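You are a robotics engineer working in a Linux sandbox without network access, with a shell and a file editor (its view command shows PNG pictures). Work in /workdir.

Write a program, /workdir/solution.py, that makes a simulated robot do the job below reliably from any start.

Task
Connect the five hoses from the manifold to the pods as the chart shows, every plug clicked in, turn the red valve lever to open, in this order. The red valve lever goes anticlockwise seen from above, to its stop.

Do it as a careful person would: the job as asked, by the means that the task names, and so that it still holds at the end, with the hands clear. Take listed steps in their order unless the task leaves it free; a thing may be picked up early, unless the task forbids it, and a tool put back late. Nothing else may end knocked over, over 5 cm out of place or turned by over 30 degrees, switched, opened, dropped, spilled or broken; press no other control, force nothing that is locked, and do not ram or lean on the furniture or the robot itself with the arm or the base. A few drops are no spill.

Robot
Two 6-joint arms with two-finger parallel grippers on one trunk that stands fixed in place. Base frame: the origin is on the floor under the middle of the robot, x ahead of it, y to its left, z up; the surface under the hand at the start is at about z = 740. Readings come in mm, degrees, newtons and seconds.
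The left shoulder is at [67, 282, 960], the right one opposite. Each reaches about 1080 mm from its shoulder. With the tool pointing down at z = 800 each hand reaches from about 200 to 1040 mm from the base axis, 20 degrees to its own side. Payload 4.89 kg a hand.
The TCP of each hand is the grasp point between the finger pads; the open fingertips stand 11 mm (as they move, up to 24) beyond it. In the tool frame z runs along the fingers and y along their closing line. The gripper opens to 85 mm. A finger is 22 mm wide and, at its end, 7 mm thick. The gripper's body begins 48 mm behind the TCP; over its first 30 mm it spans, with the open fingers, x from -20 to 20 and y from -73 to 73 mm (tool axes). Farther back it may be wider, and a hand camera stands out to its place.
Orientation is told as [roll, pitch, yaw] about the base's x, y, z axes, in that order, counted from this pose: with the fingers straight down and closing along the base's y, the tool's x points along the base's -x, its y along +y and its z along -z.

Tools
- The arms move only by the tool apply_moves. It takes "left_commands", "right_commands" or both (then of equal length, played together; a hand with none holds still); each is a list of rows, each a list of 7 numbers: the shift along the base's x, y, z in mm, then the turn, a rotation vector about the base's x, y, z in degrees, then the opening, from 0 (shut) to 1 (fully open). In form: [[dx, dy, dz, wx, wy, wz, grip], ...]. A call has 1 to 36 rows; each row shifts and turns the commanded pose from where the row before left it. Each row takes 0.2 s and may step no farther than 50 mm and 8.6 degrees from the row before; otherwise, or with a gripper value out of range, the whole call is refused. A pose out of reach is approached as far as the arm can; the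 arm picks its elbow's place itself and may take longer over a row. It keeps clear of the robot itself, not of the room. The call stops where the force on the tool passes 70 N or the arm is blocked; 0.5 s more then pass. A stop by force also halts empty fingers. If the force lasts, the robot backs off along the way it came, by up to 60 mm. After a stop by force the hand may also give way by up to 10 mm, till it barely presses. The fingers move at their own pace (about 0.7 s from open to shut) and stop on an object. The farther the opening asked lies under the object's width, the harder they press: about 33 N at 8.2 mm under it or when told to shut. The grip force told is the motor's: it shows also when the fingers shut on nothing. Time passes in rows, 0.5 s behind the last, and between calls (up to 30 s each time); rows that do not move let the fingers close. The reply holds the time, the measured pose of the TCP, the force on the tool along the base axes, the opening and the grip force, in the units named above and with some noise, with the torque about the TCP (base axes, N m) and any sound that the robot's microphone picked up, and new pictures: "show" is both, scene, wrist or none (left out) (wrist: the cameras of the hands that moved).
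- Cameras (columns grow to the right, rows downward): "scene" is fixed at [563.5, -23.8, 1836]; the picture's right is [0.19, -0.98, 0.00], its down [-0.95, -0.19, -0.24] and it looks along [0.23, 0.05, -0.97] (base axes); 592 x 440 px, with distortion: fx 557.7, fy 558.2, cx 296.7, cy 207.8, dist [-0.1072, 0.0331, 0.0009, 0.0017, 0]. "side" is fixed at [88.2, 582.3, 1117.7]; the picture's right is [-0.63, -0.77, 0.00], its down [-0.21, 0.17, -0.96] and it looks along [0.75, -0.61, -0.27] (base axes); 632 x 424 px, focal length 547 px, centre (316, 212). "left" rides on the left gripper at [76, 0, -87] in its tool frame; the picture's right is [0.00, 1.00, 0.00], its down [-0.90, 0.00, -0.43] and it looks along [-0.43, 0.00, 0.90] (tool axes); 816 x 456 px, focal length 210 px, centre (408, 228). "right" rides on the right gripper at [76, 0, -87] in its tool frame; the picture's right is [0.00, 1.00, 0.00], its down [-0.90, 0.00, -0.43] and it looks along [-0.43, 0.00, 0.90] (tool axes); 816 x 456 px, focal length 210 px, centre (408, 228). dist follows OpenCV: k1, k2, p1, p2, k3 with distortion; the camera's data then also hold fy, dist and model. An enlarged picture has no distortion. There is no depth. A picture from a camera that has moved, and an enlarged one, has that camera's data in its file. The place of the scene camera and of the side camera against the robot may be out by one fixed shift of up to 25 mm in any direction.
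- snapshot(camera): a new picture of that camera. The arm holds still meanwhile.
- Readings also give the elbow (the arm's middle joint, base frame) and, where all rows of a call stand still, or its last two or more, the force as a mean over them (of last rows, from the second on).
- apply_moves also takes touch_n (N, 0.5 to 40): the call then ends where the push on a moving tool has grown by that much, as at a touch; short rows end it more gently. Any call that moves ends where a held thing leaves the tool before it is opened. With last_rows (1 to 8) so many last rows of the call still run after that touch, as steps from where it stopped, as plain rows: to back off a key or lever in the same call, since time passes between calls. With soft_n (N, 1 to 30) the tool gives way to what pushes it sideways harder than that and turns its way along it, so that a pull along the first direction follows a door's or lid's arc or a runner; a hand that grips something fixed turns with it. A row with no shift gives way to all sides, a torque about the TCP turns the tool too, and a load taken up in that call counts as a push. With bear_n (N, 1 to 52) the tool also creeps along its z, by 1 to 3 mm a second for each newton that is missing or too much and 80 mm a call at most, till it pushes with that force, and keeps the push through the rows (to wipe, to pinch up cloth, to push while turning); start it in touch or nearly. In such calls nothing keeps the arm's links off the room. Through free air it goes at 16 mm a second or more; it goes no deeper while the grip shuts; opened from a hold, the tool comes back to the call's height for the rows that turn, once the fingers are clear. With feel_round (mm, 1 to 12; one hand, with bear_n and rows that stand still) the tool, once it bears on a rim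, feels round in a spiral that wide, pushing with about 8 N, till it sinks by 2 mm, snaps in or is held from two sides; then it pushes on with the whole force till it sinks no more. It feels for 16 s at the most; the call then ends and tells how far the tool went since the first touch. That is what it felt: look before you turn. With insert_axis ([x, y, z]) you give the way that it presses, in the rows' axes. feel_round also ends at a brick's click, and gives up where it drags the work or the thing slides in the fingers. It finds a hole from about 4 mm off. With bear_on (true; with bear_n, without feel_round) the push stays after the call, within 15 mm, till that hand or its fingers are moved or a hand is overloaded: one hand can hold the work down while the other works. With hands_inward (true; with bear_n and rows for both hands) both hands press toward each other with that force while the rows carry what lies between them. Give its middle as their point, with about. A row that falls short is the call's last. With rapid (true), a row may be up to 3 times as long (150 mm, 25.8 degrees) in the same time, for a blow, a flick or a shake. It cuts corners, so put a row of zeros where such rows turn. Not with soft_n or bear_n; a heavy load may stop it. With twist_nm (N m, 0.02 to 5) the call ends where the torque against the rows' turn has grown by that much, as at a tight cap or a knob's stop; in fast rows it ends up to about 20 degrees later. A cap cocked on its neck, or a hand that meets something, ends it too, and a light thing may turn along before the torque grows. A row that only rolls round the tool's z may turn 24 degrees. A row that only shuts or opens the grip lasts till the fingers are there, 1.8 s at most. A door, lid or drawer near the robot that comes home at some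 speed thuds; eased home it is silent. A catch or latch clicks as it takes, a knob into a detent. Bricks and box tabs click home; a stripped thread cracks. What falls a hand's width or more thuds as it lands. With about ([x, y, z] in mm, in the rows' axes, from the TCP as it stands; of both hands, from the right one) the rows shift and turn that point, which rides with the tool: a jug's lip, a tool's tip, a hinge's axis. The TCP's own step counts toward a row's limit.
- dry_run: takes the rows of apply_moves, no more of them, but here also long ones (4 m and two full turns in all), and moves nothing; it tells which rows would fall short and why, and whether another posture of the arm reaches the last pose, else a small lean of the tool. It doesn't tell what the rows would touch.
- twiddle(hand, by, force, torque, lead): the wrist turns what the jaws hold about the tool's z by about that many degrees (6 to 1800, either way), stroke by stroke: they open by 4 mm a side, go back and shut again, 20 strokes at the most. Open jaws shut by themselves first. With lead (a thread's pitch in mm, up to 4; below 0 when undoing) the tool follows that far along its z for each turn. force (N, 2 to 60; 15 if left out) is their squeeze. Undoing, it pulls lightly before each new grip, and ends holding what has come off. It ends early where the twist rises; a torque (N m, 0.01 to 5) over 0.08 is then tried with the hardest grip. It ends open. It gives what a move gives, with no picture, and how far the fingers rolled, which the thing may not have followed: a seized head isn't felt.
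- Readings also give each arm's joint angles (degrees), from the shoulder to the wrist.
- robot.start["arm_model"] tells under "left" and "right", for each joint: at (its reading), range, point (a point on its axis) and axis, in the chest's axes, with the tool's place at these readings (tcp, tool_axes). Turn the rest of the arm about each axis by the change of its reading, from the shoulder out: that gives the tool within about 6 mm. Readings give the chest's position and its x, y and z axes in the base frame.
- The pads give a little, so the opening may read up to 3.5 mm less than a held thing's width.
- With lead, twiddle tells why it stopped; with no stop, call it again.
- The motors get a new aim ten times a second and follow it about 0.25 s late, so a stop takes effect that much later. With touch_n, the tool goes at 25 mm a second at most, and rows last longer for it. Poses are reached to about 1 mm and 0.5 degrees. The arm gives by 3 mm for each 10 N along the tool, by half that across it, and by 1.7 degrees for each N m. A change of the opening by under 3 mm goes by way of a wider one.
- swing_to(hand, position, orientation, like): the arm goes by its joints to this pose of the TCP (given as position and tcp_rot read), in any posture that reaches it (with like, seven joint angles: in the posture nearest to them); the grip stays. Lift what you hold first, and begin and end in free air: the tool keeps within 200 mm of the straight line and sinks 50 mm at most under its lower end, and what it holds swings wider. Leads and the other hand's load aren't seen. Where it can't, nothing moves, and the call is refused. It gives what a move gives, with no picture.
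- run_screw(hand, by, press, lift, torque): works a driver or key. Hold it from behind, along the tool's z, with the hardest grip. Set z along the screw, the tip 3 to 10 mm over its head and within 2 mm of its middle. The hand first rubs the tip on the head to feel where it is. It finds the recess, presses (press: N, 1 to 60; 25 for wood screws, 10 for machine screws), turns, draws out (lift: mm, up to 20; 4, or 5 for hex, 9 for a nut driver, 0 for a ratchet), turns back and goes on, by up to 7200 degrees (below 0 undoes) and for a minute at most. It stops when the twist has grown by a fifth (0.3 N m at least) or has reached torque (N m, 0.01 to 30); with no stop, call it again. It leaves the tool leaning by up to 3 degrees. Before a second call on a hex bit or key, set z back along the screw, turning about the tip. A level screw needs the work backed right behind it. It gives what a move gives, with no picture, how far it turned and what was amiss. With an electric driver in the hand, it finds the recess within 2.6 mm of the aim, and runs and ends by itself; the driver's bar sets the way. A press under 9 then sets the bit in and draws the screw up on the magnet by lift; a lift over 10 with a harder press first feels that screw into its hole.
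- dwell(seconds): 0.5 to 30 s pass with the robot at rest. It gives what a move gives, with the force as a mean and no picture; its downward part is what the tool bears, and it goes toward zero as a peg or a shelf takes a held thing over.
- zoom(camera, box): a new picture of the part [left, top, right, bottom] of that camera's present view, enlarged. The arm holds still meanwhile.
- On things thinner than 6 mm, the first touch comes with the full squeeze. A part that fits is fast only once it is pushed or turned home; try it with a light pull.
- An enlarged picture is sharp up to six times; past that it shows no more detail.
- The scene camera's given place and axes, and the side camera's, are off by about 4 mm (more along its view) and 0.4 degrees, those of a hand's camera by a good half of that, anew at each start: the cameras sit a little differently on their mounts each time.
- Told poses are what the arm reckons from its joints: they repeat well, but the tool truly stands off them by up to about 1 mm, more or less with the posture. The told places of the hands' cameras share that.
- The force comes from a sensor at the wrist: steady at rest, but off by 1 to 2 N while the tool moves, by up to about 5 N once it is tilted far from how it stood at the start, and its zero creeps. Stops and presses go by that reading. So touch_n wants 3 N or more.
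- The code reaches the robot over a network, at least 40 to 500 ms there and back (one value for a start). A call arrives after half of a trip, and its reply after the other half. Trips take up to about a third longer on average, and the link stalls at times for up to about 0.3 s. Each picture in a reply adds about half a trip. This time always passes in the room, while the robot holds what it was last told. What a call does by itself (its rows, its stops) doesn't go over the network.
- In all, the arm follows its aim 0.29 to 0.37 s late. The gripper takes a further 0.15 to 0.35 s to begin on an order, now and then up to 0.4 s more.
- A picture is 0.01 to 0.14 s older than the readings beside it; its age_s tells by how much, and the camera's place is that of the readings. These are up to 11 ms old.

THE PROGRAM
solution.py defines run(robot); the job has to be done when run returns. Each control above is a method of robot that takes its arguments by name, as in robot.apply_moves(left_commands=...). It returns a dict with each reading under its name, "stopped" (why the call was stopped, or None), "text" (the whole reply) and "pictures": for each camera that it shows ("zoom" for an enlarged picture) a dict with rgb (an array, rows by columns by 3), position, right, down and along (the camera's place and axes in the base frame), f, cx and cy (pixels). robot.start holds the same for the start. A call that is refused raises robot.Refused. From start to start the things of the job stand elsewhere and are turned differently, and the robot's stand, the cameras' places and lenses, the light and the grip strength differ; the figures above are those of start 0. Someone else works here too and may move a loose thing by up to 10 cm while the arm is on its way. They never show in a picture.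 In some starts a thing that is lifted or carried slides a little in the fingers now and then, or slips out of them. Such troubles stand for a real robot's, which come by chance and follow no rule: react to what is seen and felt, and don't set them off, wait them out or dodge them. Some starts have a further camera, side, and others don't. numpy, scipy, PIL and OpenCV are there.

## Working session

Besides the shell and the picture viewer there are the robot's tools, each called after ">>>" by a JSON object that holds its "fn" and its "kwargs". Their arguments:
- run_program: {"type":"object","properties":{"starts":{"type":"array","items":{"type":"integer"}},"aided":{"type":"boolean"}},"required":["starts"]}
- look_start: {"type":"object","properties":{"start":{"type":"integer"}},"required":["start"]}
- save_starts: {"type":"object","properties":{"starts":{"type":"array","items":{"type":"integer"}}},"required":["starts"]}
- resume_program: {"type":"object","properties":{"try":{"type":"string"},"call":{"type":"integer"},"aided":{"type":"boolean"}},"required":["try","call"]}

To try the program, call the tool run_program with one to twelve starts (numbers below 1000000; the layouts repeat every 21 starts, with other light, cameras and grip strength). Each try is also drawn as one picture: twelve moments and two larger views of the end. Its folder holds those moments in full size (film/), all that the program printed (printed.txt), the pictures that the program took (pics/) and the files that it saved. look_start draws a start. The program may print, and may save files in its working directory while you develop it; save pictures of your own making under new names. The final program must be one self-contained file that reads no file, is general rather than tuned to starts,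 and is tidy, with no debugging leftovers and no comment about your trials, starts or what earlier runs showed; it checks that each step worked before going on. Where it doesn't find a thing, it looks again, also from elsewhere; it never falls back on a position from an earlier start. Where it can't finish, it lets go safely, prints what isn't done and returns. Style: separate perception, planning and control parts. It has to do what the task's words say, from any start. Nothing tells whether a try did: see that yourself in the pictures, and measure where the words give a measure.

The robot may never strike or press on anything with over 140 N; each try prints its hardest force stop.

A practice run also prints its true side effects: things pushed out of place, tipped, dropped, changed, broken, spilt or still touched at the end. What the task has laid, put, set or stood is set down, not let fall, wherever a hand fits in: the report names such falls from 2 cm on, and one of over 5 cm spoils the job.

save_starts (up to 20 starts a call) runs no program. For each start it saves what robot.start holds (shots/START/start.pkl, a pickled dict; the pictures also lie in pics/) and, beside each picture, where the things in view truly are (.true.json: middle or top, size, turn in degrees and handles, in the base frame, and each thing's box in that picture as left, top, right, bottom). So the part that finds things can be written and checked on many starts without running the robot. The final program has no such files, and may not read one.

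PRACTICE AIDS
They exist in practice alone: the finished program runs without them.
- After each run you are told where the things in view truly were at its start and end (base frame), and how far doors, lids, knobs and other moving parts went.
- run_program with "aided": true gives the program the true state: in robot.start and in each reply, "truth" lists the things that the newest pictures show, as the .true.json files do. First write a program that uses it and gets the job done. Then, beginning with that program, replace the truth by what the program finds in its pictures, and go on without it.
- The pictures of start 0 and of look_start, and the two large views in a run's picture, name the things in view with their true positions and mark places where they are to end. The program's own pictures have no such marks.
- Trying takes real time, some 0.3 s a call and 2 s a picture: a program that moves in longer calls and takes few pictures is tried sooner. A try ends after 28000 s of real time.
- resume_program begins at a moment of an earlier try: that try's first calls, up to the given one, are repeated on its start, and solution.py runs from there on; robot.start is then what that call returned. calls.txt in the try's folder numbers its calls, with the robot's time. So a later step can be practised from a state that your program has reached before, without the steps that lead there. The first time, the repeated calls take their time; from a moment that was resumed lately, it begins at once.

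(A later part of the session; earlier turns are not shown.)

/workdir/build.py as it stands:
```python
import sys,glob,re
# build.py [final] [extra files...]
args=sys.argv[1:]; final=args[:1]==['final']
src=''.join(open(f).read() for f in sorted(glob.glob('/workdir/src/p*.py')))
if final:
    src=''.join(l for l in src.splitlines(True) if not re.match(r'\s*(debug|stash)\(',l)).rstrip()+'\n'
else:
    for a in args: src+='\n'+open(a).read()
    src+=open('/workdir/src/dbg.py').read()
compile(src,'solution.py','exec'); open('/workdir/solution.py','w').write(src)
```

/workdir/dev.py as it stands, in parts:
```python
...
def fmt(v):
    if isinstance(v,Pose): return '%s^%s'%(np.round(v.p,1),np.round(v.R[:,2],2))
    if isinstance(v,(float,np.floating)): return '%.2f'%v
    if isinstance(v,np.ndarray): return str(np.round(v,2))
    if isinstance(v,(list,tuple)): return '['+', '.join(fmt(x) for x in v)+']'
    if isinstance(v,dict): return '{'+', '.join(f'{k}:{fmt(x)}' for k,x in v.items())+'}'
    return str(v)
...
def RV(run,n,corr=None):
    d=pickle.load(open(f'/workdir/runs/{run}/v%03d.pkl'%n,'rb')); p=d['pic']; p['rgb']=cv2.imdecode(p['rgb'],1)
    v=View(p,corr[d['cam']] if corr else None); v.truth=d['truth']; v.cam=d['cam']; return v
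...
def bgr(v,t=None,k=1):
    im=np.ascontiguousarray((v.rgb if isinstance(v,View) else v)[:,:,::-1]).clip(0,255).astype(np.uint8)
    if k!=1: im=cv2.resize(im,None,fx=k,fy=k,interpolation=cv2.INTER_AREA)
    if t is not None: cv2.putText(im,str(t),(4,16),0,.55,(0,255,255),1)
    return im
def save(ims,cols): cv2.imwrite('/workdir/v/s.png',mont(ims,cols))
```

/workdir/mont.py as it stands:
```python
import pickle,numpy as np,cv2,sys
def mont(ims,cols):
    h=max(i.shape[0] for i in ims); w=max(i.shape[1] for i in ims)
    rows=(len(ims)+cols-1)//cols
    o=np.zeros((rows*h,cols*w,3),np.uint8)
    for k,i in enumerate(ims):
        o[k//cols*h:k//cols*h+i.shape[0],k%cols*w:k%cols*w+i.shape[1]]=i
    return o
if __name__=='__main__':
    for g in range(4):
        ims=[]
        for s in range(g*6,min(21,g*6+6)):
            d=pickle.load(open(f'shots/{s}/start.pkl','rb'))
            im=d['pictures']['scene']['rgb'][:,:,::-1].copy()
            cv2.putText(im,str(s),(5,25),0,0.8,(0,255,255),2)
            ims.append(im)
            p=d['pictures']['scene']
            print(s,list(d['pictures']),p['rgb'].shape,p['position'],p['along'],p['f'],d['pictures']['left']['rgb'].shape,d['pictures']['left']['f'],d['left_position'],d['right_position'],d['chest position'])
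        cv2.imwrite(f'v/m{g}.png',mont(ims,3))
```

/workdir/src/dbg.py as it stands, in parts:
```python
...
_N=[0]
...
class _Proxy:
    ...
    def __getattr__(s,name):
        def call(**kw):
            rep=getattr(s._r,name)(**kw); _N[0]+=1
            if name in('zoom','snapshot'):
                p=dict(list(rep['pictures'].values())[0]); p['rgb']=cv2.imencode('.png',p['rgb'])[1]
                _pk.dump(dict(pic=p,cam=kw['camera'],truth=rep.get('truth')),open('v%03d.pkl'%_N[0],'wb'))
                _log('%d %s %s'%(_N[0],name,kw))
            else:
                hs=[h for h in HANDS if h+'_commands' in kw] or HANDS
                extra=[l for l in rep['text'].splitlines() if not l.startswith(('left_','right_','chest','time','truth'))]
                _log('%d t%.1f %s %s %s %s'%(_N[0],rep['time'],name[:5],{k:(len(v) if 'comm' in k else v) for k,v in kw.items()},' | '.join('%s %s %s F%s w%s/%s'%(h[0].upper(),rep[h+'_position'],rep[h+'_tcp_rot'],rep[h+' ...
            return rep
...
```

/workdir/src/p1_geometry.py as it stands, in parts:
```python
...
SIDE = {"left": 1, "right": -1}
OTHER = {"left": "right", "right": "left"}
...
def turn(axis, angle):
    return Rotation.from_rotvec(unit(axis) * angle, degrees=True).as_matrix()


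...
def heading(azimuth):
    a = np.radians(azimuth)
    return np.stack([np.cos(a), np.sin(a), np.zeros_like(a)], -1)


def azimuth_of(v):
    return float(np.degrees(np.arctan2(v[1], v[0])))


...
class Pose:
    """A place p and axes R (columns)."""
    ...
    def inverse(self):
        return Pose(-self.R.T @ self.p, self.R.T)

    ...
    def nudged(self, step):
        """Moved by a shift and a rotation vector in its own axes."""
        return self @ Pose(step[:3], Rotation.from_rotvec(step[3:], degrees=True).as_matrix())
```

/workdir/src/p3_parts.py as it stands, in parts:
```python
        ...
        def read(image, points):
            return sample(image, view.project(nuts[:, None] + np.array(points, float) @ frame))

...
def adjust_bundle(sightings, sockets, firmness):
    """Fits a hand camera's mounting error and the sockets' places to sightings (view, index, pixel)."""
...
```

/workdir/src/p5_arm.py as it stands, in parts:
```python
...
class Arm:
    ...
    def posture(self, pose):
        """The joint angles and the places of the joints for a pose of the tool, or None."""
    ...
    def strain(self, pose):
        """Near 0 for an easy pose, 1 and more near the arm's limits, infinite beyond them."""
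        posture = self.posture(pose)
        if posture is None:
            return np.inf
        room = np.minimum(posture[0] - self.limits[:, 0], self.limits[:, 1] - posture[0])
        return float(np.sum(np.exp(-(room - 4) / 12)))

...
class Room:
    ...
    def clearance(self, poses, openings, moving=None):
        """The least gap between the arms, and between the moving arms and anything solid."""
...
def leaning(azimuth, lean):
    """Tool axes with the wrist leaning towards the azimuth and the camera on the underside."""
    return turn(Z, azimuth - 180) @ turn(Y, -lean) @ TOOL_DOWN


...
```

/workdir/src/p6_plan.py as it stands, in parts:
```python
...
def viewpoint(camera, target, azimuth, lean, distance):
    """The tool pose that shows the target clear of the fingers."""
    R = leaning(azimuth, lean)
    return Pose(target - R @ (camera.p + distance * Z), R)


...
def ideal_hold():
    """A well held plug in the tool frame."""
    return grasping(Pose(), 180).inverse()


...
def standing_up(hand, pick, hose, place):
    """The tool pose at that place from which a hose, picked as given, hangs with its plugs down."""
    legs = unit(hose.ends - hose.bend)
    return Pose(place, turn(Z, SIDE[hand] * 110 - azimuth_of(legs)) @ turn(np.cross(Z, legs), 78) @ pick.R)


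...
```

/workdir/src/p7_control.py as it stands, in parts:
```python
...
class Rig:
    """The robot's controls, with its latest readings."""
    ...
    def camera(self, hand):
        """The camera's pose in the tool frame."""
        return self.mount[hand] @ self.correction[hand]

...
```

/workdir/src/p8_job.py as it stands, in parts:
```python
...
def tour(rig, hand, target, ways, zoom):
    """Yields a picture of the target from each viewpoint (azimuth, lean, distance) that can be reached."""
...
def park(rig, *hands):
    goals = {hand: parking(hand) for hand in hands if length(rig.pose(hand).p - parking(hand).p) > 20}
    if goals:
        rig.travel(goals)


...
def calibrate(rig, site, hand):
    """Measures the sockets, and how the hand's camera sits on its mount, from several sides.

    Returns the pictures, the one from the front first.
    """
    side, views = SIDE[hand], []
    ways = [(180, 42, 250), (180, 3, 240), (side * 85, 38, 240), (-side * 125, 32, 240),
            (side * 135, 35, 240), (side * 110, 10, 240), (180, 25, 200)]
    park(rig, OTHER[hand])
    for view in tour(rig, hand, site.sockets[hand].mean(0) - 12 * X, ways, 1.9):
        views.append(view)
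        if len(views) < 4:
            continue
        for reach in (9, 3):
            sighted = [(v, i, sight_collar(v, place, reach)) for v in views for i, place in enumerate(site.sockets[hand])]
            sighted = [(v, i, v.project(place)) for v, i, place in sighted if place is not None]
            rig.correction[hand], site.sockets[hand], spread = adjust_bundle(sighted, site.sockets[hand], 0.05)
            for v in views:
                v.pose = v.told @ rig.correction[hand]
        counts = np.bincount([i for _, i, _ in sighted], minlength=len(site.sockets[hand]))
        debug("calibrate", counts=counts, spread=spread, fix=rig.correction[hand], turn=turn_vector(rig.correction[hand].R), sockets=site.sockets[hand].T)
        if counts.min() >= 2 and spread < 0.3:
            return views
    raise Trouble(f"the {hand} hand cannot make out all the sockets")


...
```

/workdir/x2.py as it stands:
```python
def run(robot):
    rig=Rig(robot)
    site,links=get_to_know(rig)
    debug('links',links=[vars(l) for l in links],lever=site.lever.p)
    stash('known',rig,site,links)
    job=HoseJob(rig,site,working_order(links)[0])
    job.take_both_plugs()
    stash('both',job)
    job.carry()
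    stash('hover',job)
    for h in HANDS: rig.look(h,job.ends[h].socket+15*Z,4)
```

```bash
cd /workdir && cut -c1-230 runs/009_start7/log.txt
```

```text
1 t3.0 apply {'right_commands': 11} R [519.4, -429.7, 1100.3] [0.1, 0.1, 0.0] F[0.3, 0.8, 0.3] w85.1/0.0 right joints allow a turn about the tool's z of: [190.0, -150.0]
2 t5.9 apply {'left_commands': 11} L [721.4, 0.7, 1093.8] [0.0, -19.7, -0.1] F[0.2, 0.3, -0.7] w85.1/0.0 left joints allow a turn about the tool's z of: [200.0, -150.0]
3 zoom {'camera': 'left', 'box': [181, 2, 634, 255]}
  # find_sockets pods=[1.05, 1.01, 1.00, 0.99, 0.95] ports=[0.56, 0.54, 0.51, 0.49, 0.49] inlets=[0.67, 0.33, 0.69, 0.62, 0.63]
4 t9.7 apply {'left_commands': 8} L [812.9, -2.2, 1083.3] [0.0, -48.4, 0.1] F[1.3, -0.8, -1.4] w85.1/0.0 left joints allow a turn about the tool's z of: [190.0, -150.0]
5 zoom {'camera': 'left', 'box': [168, 0, 648, 268]}
6 t12.1 apply {'left_commands': 7} L [761.0, -0.5, 958.0] [0.1, -41.9, 0.0] F[0.9, -0.5, -0.8] w85.1/0.1 left joints allow a turn about the tool's z of: [190.0, -150.0]
7 zoom {'camera': 'left', 'box': [192, 8, 621, 248]}
8 t17.4 apply {'left_commands': 22} L [817.2, 32.9, 953.8] [-0.4, -38.1, -94.8] F[0.5, 1.7, 0.2] w85.1/0.0 left joints allow a turn about the tool's z of: [80.0, -260.0]
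9 zoom {'camera': 'left', 'box': [194, 7, 623, 247]}
10 t25.2 apply {'left_commands': 34} L [803.8, -13.8, 956.3] [0.1, -31.7, 55.0] F[-0.1, -1.0, -0.6] w85.1/0.0 left joints allow a turn about the tool's z of: [260.0, -90.0]
11 zoom {'camera': 'left', 'box': [192, 8, 621, 248]}
12 t30.7 apply {'left_commands': 23} L [795.3, 16.6, 955.0] [0.1, -35.1, -45.2] F[1.5, 0.6, -0.6] w85.1/0.1 left joints allow a turn about the tool's z of: [150.0, -200.0]
13 zoom {'camera': 'left', 'box': [193, 7, 622, 247]}
  # calibrate counts=[3 4 4 4 4 2 4 4 4 3] spread=0.08 fix=[0.7 0.9 0.1]^[0. 0. 1.] turn=[-0.02  0.02 -0.09] sockets=[[ 899.82  899.63  899.65  899.67  899.69  728.48  790.16  728.56  790.29  728.55]
 [ 103.3    51.46   -0.25  -52.02 -103.65  127.27   63.32   -0.52  -64.12 -127.71]
 [ 787.52  787.67  787.71  787.75  787.93  785.08  785.68  785.66  785.83  786.14]]
14 t38.0 apply {'left_commands': 21} L [520.0, 430.1, 1099.9] [0.0, 0.0, 0.1] F[0.4, 0.0, 0.0] w85.1/0.0 left joints allow a turn about the tool's z of: [150.0, -190.0]
15 t42.7 apply {'right_commands': 20} R [762.3, -1.8, 957.9] [0.0, -42.1, 0.0] F[0.8, -0.3, -0.9] w85.1/0.0 right joints allow a turn about the tool's z of: [150.0, -190.0]
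16 zoom {'camera': 'right', 'box': [194, 7, 623, 247]}
17 t48.1 apply {'right_commands': 22} R [818.5, -34.1, 953.4] [0.1, -37.9, 94.6] F[0.4, 0.1, -0.9] w85.1/0.1 right joints allow a turn about the tool's z of: [260.0, -80.0]
18 zoom {'camera': 'right', 'box': [193, 8, 622, 248]}
19 t55.8 apply {'right_commands': 34} R [804.4, 12.2, 955.6] [-0.3, -32.2, -54.5] F[0.0, 0.3, -0.1] w85.1/0.2 right joints allow a turn about the tool's z of: [90.0, -250.0]
20 zoom {'camera': 'right', 'box': [194, 7, 623, 247]}
21 t61.4 apply {'right_commands': 23} R [797.0, -19.2, 956.5] [0.2, -34.8, 44.9] F[1.0, 0.1, -1.0] w85.1/0.1 right joints allow a turn about the tool's z of: [200.0, -150.0]
22 zoom {'camera': 'right', 'box': [193, 8, 622, 248]}
  # calibrate counts=[4 4 4 4 3 2 4 3 4 1] spread=0.08 fix=[0.7 0.6 0.7]^[-0.  0.  1.] turn=[-0.04 -0.04  0.01] sockets=[[ 899.37  899.62  899.68  899.77  900.01  727.07  789.34  727.56  789.82  728.05]
 [ 104.46   52.39    0.39  -51.76 -103.82  128.     64.12   -0.15  -63.99 -128.19]
 [ 785.54  785.44  785.58  785.68  785.5   783.79  783.71  783.78  783.74  783.83]]
23 t66.0 apply {'right_commands': 9} R [831.9, 43.9, 950.0] [0.1, -9.9, 70.0] F[0.0, 0.0, -0.5] w85.1/0.0 right joints allow a turn about the tool's z of: [220.0, -120.0]
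24 zoom {'camera': 'right', 'box': [193, 8, 622, 248]}
  # calibrate counts=[5 5 5 5 4 3 5 4 5 1] spread=0.09 fix=[1.1 1.7 1. ]^[-0.  0.  1.] turn=[-0.04 -0.13  0.  ] sockets=[[ 899.04  899.23  899.12  899.13  899.46  727.77  789.61  728.16  789.89  728.37]
 [ 103.69   51.95    0.22  -51.6  -103.38  127.43   63.71   -0.17  -63.63 -128.91]
 [ 787.45  787.36  787.52  787.64  787.41  785.55  785.48  785.59  785.55  784.61]]
25 t72.2 apply {'right_commands': 17} R [834.3, -1.7, 919.5] [0.0, -25.3, 0.1] F[0.2, 0.1, -0.8] w85.1/0.2 right joints allow a turn about the tool's z of: [150.0, -190.0]
26 zoom {'camera': 'right', 'box': [193, 6, 622, 246]}
  # calibrate counts=[6 6 6 6 5 3 6 4 6 1] spread=0.09 fix=[ 1.5  2.  -0.3]^[-0.  0.  1.] turn=[-0.09 -0.25  0.04] sockets=[[ 899.76  899.85  899.76  899.55  899.78  727.52  789.61  727.62  789.62  727.6 ]
 [ 104.13   52.08    0.05  -52.1  -104.23  128.14   64.11   -0.04  -64.01 -129.08]
 [ 787.27  787.19  787.36  787.5   787.28  785.53  785.31  785.39  785.47  784.86]]
```

```bash
cd /workdir && python3 - <<'E'
from dev import *
save([bgr(RV('009_start7',n),n,.75) for n in (16,18,20,22,24,26)],3)
st=pickle.load(open('shots/7/start.pkl','rb'))
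rig=Rig(type('R',(),{'start':st})())
for lean in (0,3,6,10):
    p=viewpoint(rig.camera('left'),np.array([815.,0,786]),180,lean,240); print(fmt(p),rig.room.arms['left'].posture(p) and rig.room.arms['left'].posture(p)[0])
E
```

```text
[890.9   0.  939.4]^[ 0.  0. -1.] None
[882.8   0.  943.2]^[ 0.05  0.   -1.  ] None
[874.4   0.  946.5]^[ 0.1   0.   -0.99] None
[863.1   0.  950.2]^[ 0.17  0.   -0.98] [20.02 60.02 29.98 99.41 93.41 19.73]
```

View /workdir/v/s.png

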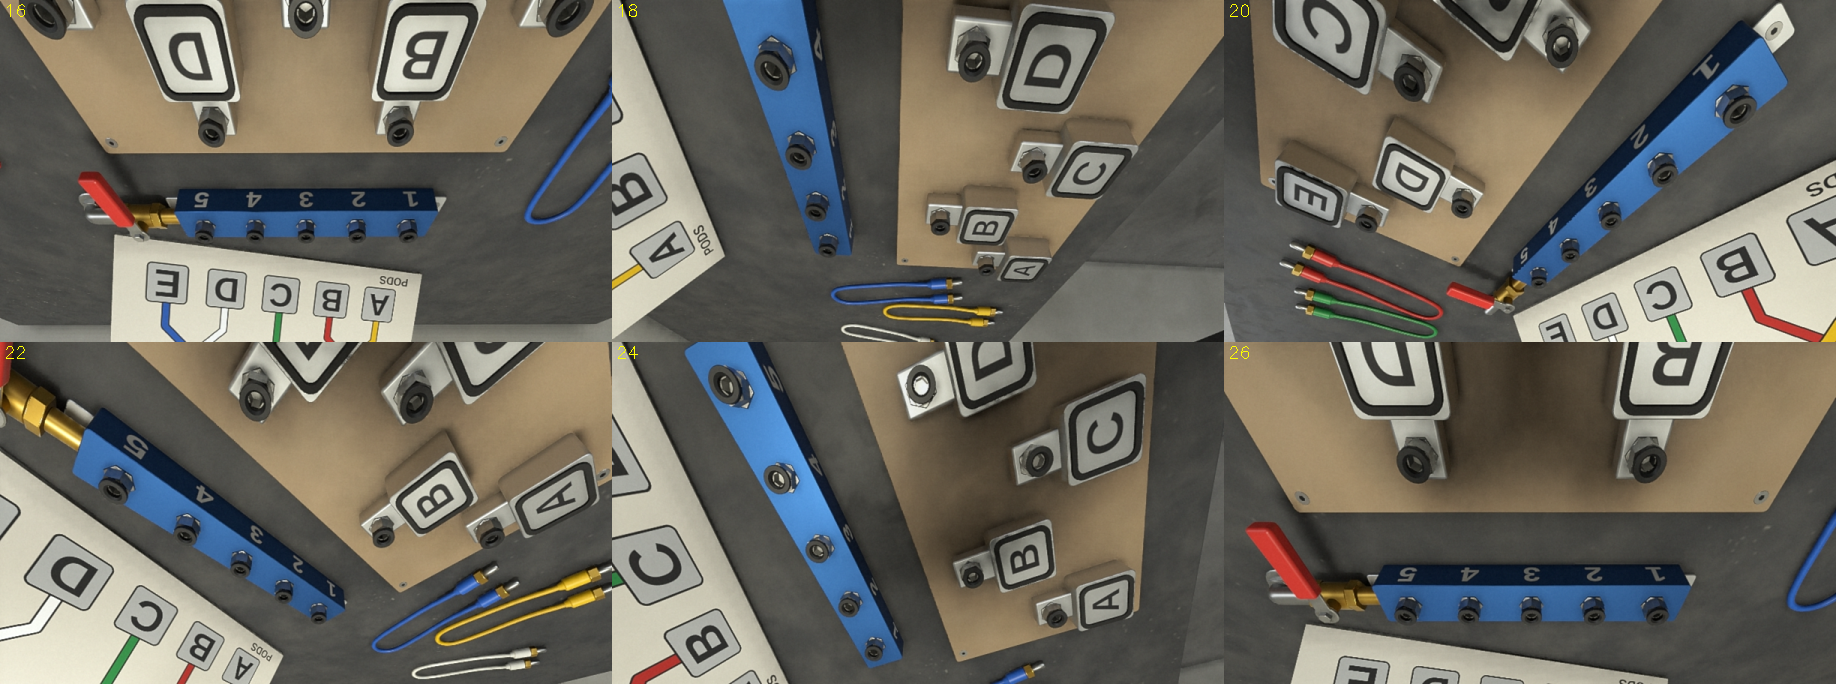

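```bash
cd /workdir && python3 - <<'E'
s=open('src/p8_job.py').read()
old=s[s.index("    ways = [(180, 42, 250)"):s.index("        if len(views) < 4:")]
new='''    middle = site.sockets[hand].mean(0) - 25 * X
    park(rig, OTHER[hand])
    for azimuth, lean in ((180, 46), (-side * 125, 28), (side * 150, 4), (side * 80, 35), (side * 110, 10), (180, 20)):
        views += tour(rig, hand, middle + (20 + lean / 2) * heading(azimuth), [(azimuth, lean, 280)], 1.8)
'''
s=s.replace(old,new)
open('src/p8_job.py','w').write(s)
s=open('src/dbg.py').read()
s=s.replace("'time','truth'))","'time','truth','left joints','right joints'))")
open('src/dbg.py','w').write(s)
E
python3 build.py x2.py
```

```text
(no output)
```

>>> {"fn": "run_program", "kwargs": {"starts": [7], "aided": true}}

```text
start 7: the program crashed; ended at 60 s after 25 calls; force stops 0; side effects: none; picture: runs/010_start7/film.png
truly, at the start (base frame, mm): red hose middle [782.0, -290.0, 744.0]; red hose plug middle [684.0, -249.0, 747.0], turned -100.0 degrees; red hose plug middle [675.0, -292.0, 747.0], turned -101.0 degrees; yellow hose middle [776.0, 317.0, 744.0]; yellow hose plug middle [671.0, 339.0, 747.0], turned -90.0 degrees; yellow hose plug middle [671.0, 295.0, 747.0], turned -90.0 degrees; green hose middle [797.0, -365.0, 744.0]; green hose plug middle [691.0, -345.0, 747.0], turned -88.0 degrees; green hose plug middle [694.0, -389.0, 747.0], turned -89.0 degrees; blue hose middle [856.0, 257.0, 744.0]; blue hose plug middle [749.0, 256.0, 747.0], turned -78.0 degrees; blue hose plug middle [759.0, 213.0, 747.0], turned -78.0 degrees; white hose middle [863.0, 422.0, 744.0]; white hose plug middle [776.0, 483.0, 747.0], turned -113.0 degrees; white hose plug middle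 [759.0, 443.0, 747.0], turned -113.0 degrees; red valve lever middle [856.0, -170.0, 785.0], turned to 0.0 degrees (shut 0.0, open 90.0)
truly, at the end (base frame, mm): red hose middle [782.0, -290.0, 744.0]; red hose plug middle [684.0, -249.0, 747.0], turned -100.0 degrees; red hose plug middle [675.0, -292.0, 747.0], turned -101.0 degrees; yellow hose middle [776.0, 317.0, 744.0]; yellow hose plug middle [671.0, 339.0, 747.0], turned -90.0 degrees; yellow hose plug middle [671.0, 295.0, 747.0], turned -90.0 degrees; green hose middle [797.0, -365.0, 744.0]; green hose plug middle [691.0, -345.0, 747.0], turned -88.0 degrees; green hose plug middle [694.0, -389.0, 747.0], turned -89.0 degrees; blue hose middle [856.0, 257.0, 744.0]; blue hose plug middle [749.0, 256.0, 747.0], turned -78.0 degrees; blue hose plug middle [759.0, 213.0, 747.0], turned -78.0 degrees; white hose middle [863.0, 422.0, 744.0]; white hose plug middle [776.0, 483.0, 747.0], turned -113.0 degrees; white hose plug middle [759.0, 443.0, 747.0], turned -113.0 degrees; red valve lever middle [856.0, -170.0, 785.0], turned to 0.0 degrees (shut 0.0, open 90.0)
truly, parts that move: red valve lever turns from 0 (shut) to 90 (open) degrees: 0 at the start, 0 to 0 on the way, 0 at the end
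real 55 s cpu 19 s
Traceback (most recent call last):
  File "solution.py", line 1548, in run
    try: _run(_Proxy(robot))
         ~~~~^^^^^^^^^^^^^^^
  File "solution.py", line 1498, in run
    job.take_both_plugs()
    ~~~~~~~~~~~~~~~~~~~^^
  File "solution.py", line 1470, in take_both_plugs
    giver, near = self.pick_up()
                  ~~~~~~~~~~~~^^
  File "solution.py", line 1361, in pick_up
    raise Trouble("no hand fits in where the hose lies")
<run_path>.Trouble: no hand fits in where the hose lies
```

```bash
cd /workdir && grep -v zoom runs/010_start7/log.txt | cut -c1-250
```

```text
1 t3.0 apply {'right_commands': 11} R [519.5, -429.5, 1100.7] [0.0, 0.1, 0.0] F[0.0, 0.5, 0.3] w85.1/0.0 
2 t5.9 apply {'left_commands': 11} L [721.5, 0.0, 1093.9] [-0.1, -20.0, 0.1] F[0.3, 0.1, -0.8] w85.1/0.2 
  # find_sockets pods=[1.04, 1.04, 1.04, 1.00, 0.98] ports=[0.56, 0.55, 0.55, 0.54, 0.51] inlets=[0.67, 0.34, 0.68, 0.61, 0.60]
4 t9.8 apply {'left_commands': 8} L [812.7, -0.4, 1083.2] [0.2, -48.2, -0.3] F[0.9, -1.1, -0.9] w85.1/0.1 
6 t12.7 apply {'left_commands': 9} L [671.5, -0.9, 974.6] [0.0, -45.8, 0.1] F[1.0, -0.3, -1.0] w85.1/0.0 
8 t16.3 apply {'left_commands': 14} L [767.3, -47.8, 992.4] [0.0, -28.1, 54.8] F[-0.3, -0.9, -0.4] w85.1/0.0 
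10 t21.2 apply {'left_commands': 20} L [835.7, -21.1, 984.3] [0.4, -4.0, -29.6] F[-0.1, 0.1, -0.3] w85.1/0.0 
12 t25.8 apply {'left_commands': 18} L [815.8, 83.7, 987.8] [0.1, -34.9, -100.3] F[1.2, 1.0, 0.0] w85.1/0.0 
  # calibrate counts=[4 4 4 4 4 3 4 4 4 3] spread=0.10 fix=[ 1.5  1.3 -2.6]^[-0.  0.  1.] turn=[-0.03 -0.2  -0.03] sockets=[[ 901.35  901.07  900.98  900.7   900.65  727.83  790.34  727.72  790.03  727.38]
 [ 104.09   51.66   -0.74  -52.84 -105.47  128.7    63.99   -0.32  -64.94 -129.43]
 [ 786.48  786.56  786.55  786.8   786.78  784.55  784.63  784.67  784.77  784.58]]
14 t33.1 apply {'left_commands': 23} L [520.0, 430.0, 1099.4] [-0.5, 0.2, 0.0] F[0.6, 0.1, -0.4] w85.1/0.0 
15 t37.7 apply {'right_commands': 19} R [673.4, -0.9, 973.0] [0.1, -46.1, -0.1] F[0.3, -0.6, -0.7] w85.1/0.1 
17 t41.4 apply {'right_commands': 14} R [768.3, 45.4, 991.2] [0.1, -28.0, -55.1] F[0.0, -0.3, -0.4] w85.1/0.1 
19 t46.3 apply {'right_commands': 20} R [837.0, 19.4, 982.2] [-0.4, -4.0, 30.0] F[0.0, -0.1, -0.2] w85.1/0.1 
21 t50.8 apply {'right_commands': 18} R [817.9, -85.6, 987.0] [0.0, -35.2, 100.2] F[0.8, 0.3, -0.9] w85.1/0.2 
  # calibrate counts=[4 4 4 4 4 3 4 4 4 3] spread=0.10 fix=[1.5 1.6 1.2]^[-0. -0.  1.] turn=[ 0.02 -0.27  0.04] sockets=[[ 899.42  899.16  899.08  899.17  899.15  727.85  789.66  727.93  789.61  727.83]
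 [ 103.55   51.71   -0.11  -51.83 -103.62  127.64   63.7    -0.12  -63.79 -127.53]
 [ 786.69  786.8   786.95  787.08  787.06  784.97  785.05  785.19  785.32  785.38]]
  # match_labels diagonal=[0.87 0.84 0.79 0.92 0.8 ] rest=0.57
  # match_labels diagonal=[1.   0.99 0.99 0.98 0.98] rest=0.69
  # links links=[{colour:red, port:0, inlet:6}, {colour:yellow, port:1, inlet:5}, {colour:green, port:2, inlet:7}, {colour:blue, port:3, inlet:9}, {colour:white, port:4, inlet:8}] lever=[ 901.28 -169.6   788.  ]
  == known
  # share_out cost=0.55 ends={right:[[899.08  -0.11 786.95], -105], left:[[727.72  -0.32 784.67], 180]}
23 t59.1 apply {'left_commands': 23, 'right_commands': 23} L [835.9, 338.1, 1060.6] [0.0, -0.1, 0.0] F[-0.7, 0.6, 0.0] w85.1/0.1 | R [834.2, -342.1, 1062.8] [0.3, 0.2, 0.0] F[-0.1, 0.5, -0.1] w85.1/0.0 
```

```bash
cd /workdir && cat >> dev.py <<'E'
def thaw(o):
    if isinstance(o,tuple):
        x=object.__new__(globals()[o[1]]); vars(x).update(thaw(o[2])); return x
    if isinstance(o,dict): return {k:thaw(v) for k,v in o.items()}
    if isinstance(o,list): return [thaw(v) for v in o]
    return o
def ST(run,name): return thaw(pickle.load(open(sorted(glob.glob(f'/workdir/runs/{run}/s*{name}*.pkl'))[0],'rb')))
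def stash(*a): pass
E
python3 - <<'E'
from dev import *
rig,site,links=ST('010_start7','known')
arm=rig.room.arms['left']
for y in (150,200,300,400):
  for x in (700,760):
    out=[]
    for W in (90,100,110,120,130,140,150,165):
        o=[]
        for flip in (0,180):
            R=turn(Z,W-180)@turn(np.cross(Z,-X),78)@leaning(90+flip,0)
            o.append(arm.strain(Pose([x,y,1090],R)))
        out.append('%d:%.1f/%.1f'%(W,*o))
    print(x,y,*out)
# calibration design
S=site.sockets['right']; cam=rig.camera('left'); rng=np.random.default_rng(0)
class V: pass
def sim(ways):
    E=[];
    for k in range(25):
        sg=[]
        for tgt,az,lean,d in ways:
            tool=viewpoint(cam,S.mean(0)+np.array([*tgt,0]),az,lean,d)
            if k==0 and rig.room.clearance({'left':tool},{'left':85})<20: print('bad',tgt,az,lean,d)
            v=V(); v.told=tool@cam; v.f=378.; v.centre=np.zeros(2)
            true=v.told.nudged(np.r_[rng.normal(0,.3,3),rng.normal(0,.04,3)])
            for i,s in enumerate(S):
                l=true.inverse()(s); u=l[:2]/l[2]
                if abs(u[0])<1.03 and -1.02<u[1]<.08: sg.append((v,i,u*378+rng.normal(0,.2,2)))
        c,s2,_=adjust_bundle(sg,S,.05); E.append(np.r_[c.p,c([0,-30,135])-[0,-30,135],(s2-S).std(),(s2-S)[:,2].mean()])
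    print(np.sqrt(np.mean(np.square(E),0)),np.bincount([i for _,i,_ in sg],minlength=10))
sim([((-68,0),180,46,280),((-45,-28),-125,28,280),((-44,11),150,4,280),((-18,37),80,35,280)])
sim([((-68,0),180,46,280),((-45,-28),-125,28,380),((-64,11),150,4,200),((-18,37),80,35,280)])
sim([((-68,0),180,48,270),((-55,-50),-125,28,220),((-50,0),180,8,380),((-18,70),80,35,220)])
sim([((-68,0),180,48,270),((-55,-70),-125,25,200),((-50,0),180,8,380),((-18,100),80,30,200)])
sim([((-68,0),180,48,270),((-55,-70),-125,25,200),((-50,0),180,8,380),((-18,100),80,30,200),((-18,-30),80,3,200)])
E
```

```text
700 150 90:1.0/0.9 100:inf/inf 110:0.9/0.8 120:0.4/0.4 130:0.2/0.2 140:0.1/0.1 150:0.1/0.1 165:0.0/0.0
760 150 90:1.1/1.0 100:inf/inf 110:0.8/0.8 120:0.4/0.4 130:0.2/0.2 140:0.1/0.1 150:0.0/0.0 165:0.0/0.0
700 200 90:0.8/0.7 100:inf/inf 110:inf/inf 120:0.6/0.6 130:0.3/0.3 140:0.1/0.1 150:0.1/0.1 165:0.1/0.1
760 200 90:0.8/0.8 100:inf/inf 110:inf/inf 120:0.6/0.5 130:0.2/0.2 140:0.1/0.1 150:0.1/0.1 165:0.0/0.0
700 300 90:0.4/0.4 100:0.8/0.7 110:inf/inf 120:inf/inf 130:0.6/0.6 140:0.3/0.3 150:0.1/0.1 165:0.1/0.1
760 300 90:0.5/0.5 100:0.9/0.8 110:inf/inf 120:1.1/1.0 130:0.5/0.5 140:0.2/0.2 150:0.1/0.1 165:0.1/0.1
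700 400 90:0.2/0.2 100:0.4/0.4 110:0.8/0.7 120:inf/inf 130:inf/inf 140:0.6/0.6 150:0.3/0.3 165:0.1/0.1
760 400 90:0.3/0.3 100:0.5/0.5 110:1.0/0.9 120:inf/inf 130:1.0/0.9 140:0.5/0.4 150:0.2/0.2 165:0.1/0.1
[1.05 1.52 2.75 0.58 1.44 2.76 0.8  0.87] [4 4 4 4 4 3 4 4 4 3]
bad (-45, -28) -125 28 380
[1.18 0.82 1.12 0.68 0.71 1.08 0.58 0.82] [4 4 3 3 3 3 4 4 4 4]
[1.25 1.52 1.68 0.64 1.33 1.71 0.78 1.21] [4 4 4 4 4 4 4 4 4 3]
[1.21 0.99 1.16 0.62 0.89 1.18 0.64 0.85] [3 4 4 4 4 4 4 4 4 2]
[0.8  0.8  1.6  0.42 0.84 1.58 0.57 0.95] [3 4 5 5 5 4 4 5 5 3]
```

```bash
cd /workdir && python3 - <<'E'
s=open('src/p8_job.py').read()
old=s[s.index("    middle = site.sockets[hand].mean(0) - 25 * X"):s.index("        if len(views) < 4:")]
new='''    ways = [(-68, 0, 180, 48, 270), (-50, 0, 180, 8, 380), (-55, -70, -125, 25, 210), (-18, 100, 80, 30, 210),
            (-45, 10, 150, 4, 280), (-55, 0, 180, 25, 300), (-20, 40, 100, 20, 300)]
    park(rig, OTHER[hand])
    for x, out, azimuth, lean, distance in ways:
        target = site.sockets[hand].mean(0) + (x, side * out, 0)
        views += tour(rig, hand, target, [(side * azimuth, lean, distance)], 1.8)
'''
s=s.replace(old,new)
open('src/p8_job.py','w').write(s)
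s=open('src/p6_plan.py').read()
s=s.replace("turn(Z, SIDE[hand] * 110 - azimuth_of(legs))","turn(Z, SIDE[hand] * 142 - azimuth_of(legs))")
open('src/p6_plan.py','w').write(s)
E
cat > res.py <<'E'
# res.py RUN STASHNAME 'code'  -> builds a solution that resumes from a stash; prints the call number
import sys,glob,base64,subprocess,re
run,name,code=sys.argv[1:4]
f=sorted(glob.glob(f'/workdir/runs/{run}/s*{name}*.pkl'))[0]
body='\n'.join('    '+l for l in code.strip('\n').splitlines())
open('/workdir/xr.py','w').write(f'''
def run(robot):
    import base64,pickle
    S=thaw(pickle.loads(base64.b64decode({base64.b64encode(open(f,'rb').read())!r})))
    job=S[0]; rig=job if isinstance(job,Rig) else job.rig
    rig.robot=robot; rig.reading=robot.start
    _N[0]={int(re.search(r"/s(\\d+)_".replace("\\\\","\\"),f).group(1))}
{body}
''')
subprocess.run(['python3','/workdir/build.py','/workdir/xr.py']); print(f)
E
python3 build.py x2.py
```

```text
(no output)
```

>>> {"fn": "run_program", "kwargs": {"starts": [7], "aided": true}}

```text
start 7: the program crashed; ended at 164 s after 83 calls; force stops 0; side effects: vl green hose is still touched; picture: runs/011_start7/film.png
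truly, at the start (base frame, mm): red hose middle [782.0, -290.0, 744.0]; red hose plug middle [684.0, -249.0, 747.0], turned -100.0 degrees; red hose plug middle [675.0, -292.0, 747.0], turned -101.0 degrees; yellow hose middle [776.0, 317.0, 744.0]; yellow hose plug middle [671.0, 339.0, 747.0], turned -90.0 degrees; yellow hose plug middle [671.0, 295.0, 747.0], turned -90.0 degrees; green hose middle [797.0, -365.0, 744.0]; green hose plug middle [691.0, -345.0, 747.0], turned -88.0 degrees; green hose plug middle [694.0, -389.0, 747.0], turned -89.0 degrees; blue hose middle [856.0, 257.0, 744.0]; blue hose plug middle [749.0, 256.0, 747.0], turned -78.0 degrees; blue hose plug middle [759.0, 213.0, 747.0], turned -78.0 degrees; white hose middle [863.0, 422.0, 744.0]; white hose plug middle [776.0, 483.0, 747.0], turned -113.0 degrees; white hose plug middle [759.0, 443.0, 747.0], turned -113.0 degrees; red valve lever middle [856.0, -170.0, 785.0], turned to 0.0 degrees (shut 0.0, open 90.0)
truly, at the end (base frame, mm): red hose middle [783.0, -289.0, 744.0]; red hose plug middle [684.0, -249.0, 747.0], turned -100.0 degrees; red hose plug middle [676.0, -292.0, 747.0], turned -101.0 degrees; yellow hose middle [776.0, 317.0, 744.0]; yellow hose plug middle [671.0, 339.0, 747.0], turned -90.0 degrees; yellow hose plug middle [671.0, 295.0, 747.0], turned -90.0 degrees; green hose middle [788.0, -277.0, 1021.0]; green hose plug middle [771.0, -228.0, 921.0], turned -57.0 degrees; green hose plug middle [822.0, -308.0, 916.0], turned -54.0 degrees; blue hose middle [856.0, 257.0, 744.0]; blue hose plug middle [749.0, 256.0, 747.0], turned -78.0 degrees; blue hose plug middle [759.0, 213.0, 747.0], turned -78.0 degrees; white hose middle [863.0, 422.0, 744.0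]; white hose plug middle [776.0, 483.0, 747.0], turned -113.0 degrees; white hose plug middle [759.0, 443.0, 747.0], turned -113.0 degrees; red valve lever middle [856.0, -170.0, 785.0], turned to 0.0 degrees (shut 0.0, open 90.0)
truly, parts that move: red valve lever turns from 0 (shut) to 90 (open) degrees: 0 at the start, 0 to 0 on the way, 0 at the end
real 184 s cpu 12 s
Traceback (most recent call last):
  File "solution.py", line 1550, in run
    try: _run(_Proxy(robot))
         ~~~~^^^^^^^^^^^^^^^
  File "solution.py", line 1500, in run
    job.take_both_plugs()
    ~~~~~~~~~~~~~~~~~~~^^
  File "solution.py", line 1475, in take_both_plugs
    self.take_plug(taker, near, SIDE[taker] * 105)
    ~~~~~~~~~~~~~~^^^^^^^^^^^^^^^^^^^^^^^^^^^^^^^^
  File "solution.py", line 1463, in take_plug
    raise Trouble("a plug cannot be taken")
<run_path>.Trouble: a plug cannot be taken
```

```bash
cd /workdir && grep -A2 calibrate runs/011_start7/log.txt| cut -c1-250; sed -n '/== known/,$p' runs/011_start7/log.txt | grep -v zoom | cut -c1-250
```

```text
  # calibrate counts=[3 4 4 4 4 4 4 4 4 2] spread=0.13 fix=[1.1 1.  1.6]^[-0. -0.  1.] turn=[ 0.12 -0.11 -0.02] sockets=[[ 899.3   899.25  899.24  899.11  898.81  729.02  790.42  728.83  790.36  729.14]
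 [ 102.56   50.96   -0.55  -51.9  -103.42  126.79   63.17   -0.26  -63.8  -127.94]
 [ 786.81  786.77  786.95  786.96  787.11  784.93  785.1   785.01  785.14  784.43]]
--
  # calibrate counts=[4 4 4 4 3 2 4 4 4 4] spread=0.09 fix=[0.3 2.1 1.9]^[-0. -0.  1.] turn=[ 0.03 -0.06 -0.  ] sockets=[[ 898.68  899.13  899.09  899.15  899.19  728.24  789.89  728.37  790.14  728.8 ]
 [ 103.25   51.56   -0.08  -51.54 -103.17  126.97   63.19   -0.55  -63.74 -127.66]
 [ 787.37  787.33  787.51  787.57  787.65  785.18  785.56  785.72  785.69  785.82]]
  == known
  # share_out cost=0.55 ends={right:[[899.09  -0.08 787.51], -105], left:[[728.83  -0.26 785.01], 180]}
23 t60.6 apply {'left_commands': 23, 'right_commands': 23} L [834.1, 339.1, 1065.0] [0.3, 0.1, 0.2] F[0.0, 0.4, -0.4] w85.1/0.0 | R [832.7, -342.3, 1063.0] [0.1, -0.3, -0.1] F[0.4, 0.2, 0.0] w85.1/0.1 
  # pick pose=[ 869.1 -362.9  764. ]^[ 0.  0. -1.] bend=[ 868.42 -362.67  744.  ] ends=[ 704.47 -366.45  744.  ] opening=24
26 t66.8 apply {'right_commands': 20} R [868.4, -363.0, 809.5] [0.1, 0.1, -89.7] F[0.0, 0.4, 0.3] w24.4/0.0 
28 t68.5 apply {'right_commands': 4} R [869.1, -362.5, 781.3] [0.1, 0.1, -89.7] F[0.0, 0.0, -0.1] w24.4/0.1 
29 t70.7 apply {'right_commands': 7, 'touch_n': 4} R [869.4, -362.4, 763.4] [0.1, 0.1, -89.7] F[0.0, 0.3, 0.4] w24.4/0.1 stopped in row 7 (right hand): the force on the tool changed by as much as was asked; the commanded pose now lies on the row's li
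30 t71.6 apply {'right_commands': 1} R [869.2, -362.4, 764.4] [0.1, 0.1, -89.7] F[-0.4, -0.2, -0.6] w24.4/0.0 
31 t73.3 apply {'right_commands': 2} R [869.3, -362.3, 764.5] [-0.4, 0.0, -89.7] F[-0.3, -0.3, 0.1] w5.5/31.1 
32 t76.8 apply {'right_commands': 14} R [829.5, -363.5, 994.5] [-0.4, 0.0, -89.7] F[0.1, 0.6, -0.4] w5.5/31.0 
33 t82.1 apply {'right_commands': 23} R [760.3, -300.7, 1090.2] [78.4, 1.2, -52.3] F[1.5, -0.8, -2.8] w5.5/30.8 
  == picked
34 t88.0 apply {'left_commands': 26} L [778.2, -191.4, 1053.4] [0.5, -61.9, -100.6] F[1.0, 2.6, 0.1] w35.9/0.1 
36 t92.6 apply {'left_commands': 18} L [659.6, -254.8, 1053.1] [-0.2, -62.0, -24.6] F[2.1, 0.1, -1.3] w35.9/0.2 
  # spot_plugs near=[ 760.   -300.44  910.31] plugs=[[[ 762.8 -230.8  898.7]^[ 0.05 -0.11  0.99], 0.99], [[ 814.8 -313.6  894.4]^[-0.01 -0.    1.  ], 0.96]]
38 t96.0 apply {'left_commands': 11} L [746.7, -216.6, 992.5] [1.9, -25.5, -50.9] F[0.1, 0.7, -0.5] w35.9/0.1 
  # measure_plug support=0.61 pose=[ 777.  -223.1  899.9]^[-0.08 -0.17  0.98] guess=[ 762.8 -230.8  898.7]^[ 0.05 -0.11  0.99]
40 t97.9 apply {'left_commands': 4} L [748.6, -214.5, 990.4] [11.3, -26.9, -55.6] F[0.9, 0.3, -1.1] w35.9/0.1 
  # measure_plug support=0.61 pose=[ 775.  -224.   899.3]^[-0.07 -0.17  0.98] guess=[ 777.  -223.1  899.9]^[-0.08 -0.17  0.98]
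42 t100.0 apply {'left_commands': 5} L [768.2, -227.6, 948.0] [10.6, -27.0, -55.2] F[1.1, 0.5, -0.7] w35.9/0.1 
43 t101.5 apply {'left_commands': 2} L [768.2, -227.6, 948.0] [10.6, -27.0, -55.2] F[1.0, 0.4, -0.7] w14.4/30.8 
  # hold hold=None grip=None lean=None
45 t103.2 apply {'left_commands': 2} L [768.2, -227.6, 948.0] [10.6, -27.0, -55.2] F[0.8, 0.7, -0.9] w35.9/0.0 
46 t105.1 apply {'left_commands': 6} L [739.7, -209.2, 1009.6] [10.6, -27.0, -55.2] F[1.1, 0.4, -0.9] w35.9/0.1 
47 t107.0 apply {'left_commands': 6} L [739.5, -209.3, 1078.6] [10.6, -27.0, -55.2] F[0.8, 0.4, -1.0] w35.9/0.0 
48 t108.9 apply {'left_commands': 6} L [718.5, -252.3, 1079.1] [-0.1, -45.1, -50.1] F[1.6, 1.0, -0.7] w35.9/0.1 
50 t112.4 apply {'left_commands': 13} L [778.0, -191.6, 1053.0] [0.4, -61.9, -100.1] F[1.0, 2.4, 0.3] w35.9/0.0 
  # spot_plugs near=[ 760.   -300.44  910.31] plugs=[[[ 771.7 -226.8  900.9]^[-0.04 -0.13  0.99], 0.99], [[ 823.3 -307.8  895.6]^[-0.09 -0.05  0.99], 0.97]]
52 t116.7 apply {'left_commands': 15} L [747.7, -214.8, 993.3] [6.9, -27.4, -53.7] F[0.9, 1.0, -0.5] w35.9/0.0 
  # measure_plug support=0.62 pose=[ 772.2 -226.1  898.5]^[-0.06 -0.16  0.99] guess=[ 771.7 -226.8  900.9]^[-0.04 -0.13  0.99]
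54 t118.9 apply {'left_commands': 5} L [765.1, -229.3, 947.2] [9.2, -26.9, -54.2] F[1.0, 0.4, -0.5] w35.9/0.0 
55 t120.6 apply {'left_commands': 2} L [765.2, -229.3, 947.1] [9.2, -26.9, -54.2] F[1.1, 0.6, -0.6] w14.4/30.3 
  # hold hold=None grip=None lean=None
57 t122.5 apply {'left_commands': 2} L [765.2, -229.3, 947.1] [9.2, -26.9, -54.2] F[0.9, 0.2, -0.7] w35.9/0.0 
58 t124.4 apply {'left_commands': 6} L [738.1, -210.9, 1009.3] [9.4, -26.7, -54.3] F[1.2, 0.5, -0.9] w35.9/0.1 
59 t126.3 apply {'left_commands': 6} L [738.3, -210.6, 1078.5] [9.4, -26.7, -54.3] F[0.7, 0.5, -0.9] w35.9/0.0 
60 t128.2 apply {'left_commands': 6} L [717.9, -251.6, 1079.6] [0.1, -44.9, -50.0] F[1.7, 1.4, -0.7] w35.9/0.0 
62 t131.7 apply {'left_commands': 13} L [778.4, -191.8, 1053.2] [0.2, -62.1, -100.3] F[0.9, 2.2, 0.6] w35.9/0.0 
  # spot_plugs near=[ 760.   -300.44  910.31] plugs=[[[ 823.1 -307.9  895.9]^[-0.1  -0.03  1.  ], 0.99], [[ 771.8 -227.1  900.5]^[-0.05 -0.11  0.99], 0.99]]
64 t135.9 apply {'left_commands': 15} L [746.8, -213.4, 991.6] [7.0, -29.2, -53.3] F[1.4, 0.1, -0.5] w35.9/0.0 
  # measure_plug support=0.64 pose=[ 772.  -226.   898.9]^[-0.06 -0.15  0.99] guess=[ 771.8 -227.1  900.5]^[-0.05 -0.11  0.99]
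66 t138.1 apply {'left_commands': 5} L [765.3, -228.6, 947.7] [9.4, -26.7, -55.0] F[1.4, 0.3, -0.7] w35.9/0.1 
67 t139.6 apply {'left_commands': 2} L [765.4, -228.5, 947.8] [9.4, -26.7, -54.8] F[1.1, 0.5, -0.7] w14.4/30.5 
  # hold hold=None grip=None lean=None
69 t141.5 apply {'left_commands': 2} L [765.4, -228.5, 947.8] [9.4, -26.7, -54.8] F[1.1, 0.2, -0.8] w35.9/0.0 
70 t143.4 apply {'left_commands': 6} L [737.5, -210.0, 1009.5] [9.4, -26.8, -54.8] F[1.4, 0.6, -0.9] w35.9/0.2 
71 t145.3 apply {'left_commands': 6} L [737.4, -210.1, 1078.6] [9.3, -26.7, -54.8] F[1.3, 0.0, -1.5] w35.9/0.0 
72 t147.2 apply {'left_commands': 6} L [718.7, -252.4, 1079.4] [-0.2, -45.1, -49.6] F[1.6, 1.1, -0.6] w35.9/0.1 
74 t150.8 apply {'left_commands': 13} L [778.5, -191.8, 1079.2] [0.7, -61.7, -100.4] F[1.0, 1.7, 0.1] w35.9/0.2 
75 t152.3 apply {'left_commands': 4} L [778.2, -192.2, 1052.4] [0.2, -62.3, -100.4] F[1.3, 2.0, 0.3] w35.9/0.1 
  # spot_plugs near=[ 760.   -300.44  910.31] plugs=[[[ 823.4 -308.2  896.1]^[-0.11 -0.02  0.99], 0.99], [[ 771.4 -225.9  901. ]^[-0.04 -0.15  0.99], 0.99]]
77 t156.4 apply {'left_commands': 15} L [747.4, -215.0, 993.2] [7.7, -26.7, -54.0] F[1.0, 0.8, -0.8] w35.9/0.1 
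  # measure_plug support=0.63 pose=[ 771.8 -225.7  899.3]^[-0.06 -0.15  0.99] guess=[ 771.4 -225.9  901. ]^[-0.04 -0.15  0.99]
79 t158.6 apply {'left_commands': 5} L [765.4, -227.8, 948.8] [9.2, -27.2, -54.2] F[0.9, 0.1, -0.7] w35.9/0.0 
80 t160.1 apply {'left_commands': 2} L [765.4, -227.7, 948.8] [9.2, -27.2, -54.2] F[0.5, 0.3, -0.6] w14.4/30.6 
  # hold hold=None grip=None lean=None
82 t161.8 apply {'left_commands': 2} L [765.4, -227.7, 948.8] [9.2, -27.2, -54.2] F[0.9, 0.1, -0.4] w35.9/0.1 
83 t163.7 apply {'left_commands': 6} L [737.5, -209.0, 1010.7] [9.2, -27.2, -54.2] F[0.9, 0.4, -0.9] w35.9/0.1 
```

```bash
cd /workdir && grep '^44 ' runs/011_start7/log.txt; python3 - <<'E'
from dev import *
save([bgr(RV('011_start7',n),n,.75) for n in (27,35,37,39,41,44)],3)
print(fmt(ideal_hold()))
E
```

```text
44 zoom {'camera': 'left', 'box': [338, 207, 474, 283]}
[21.   0.  45.1]^[-0.53  0.   -0.85]
```

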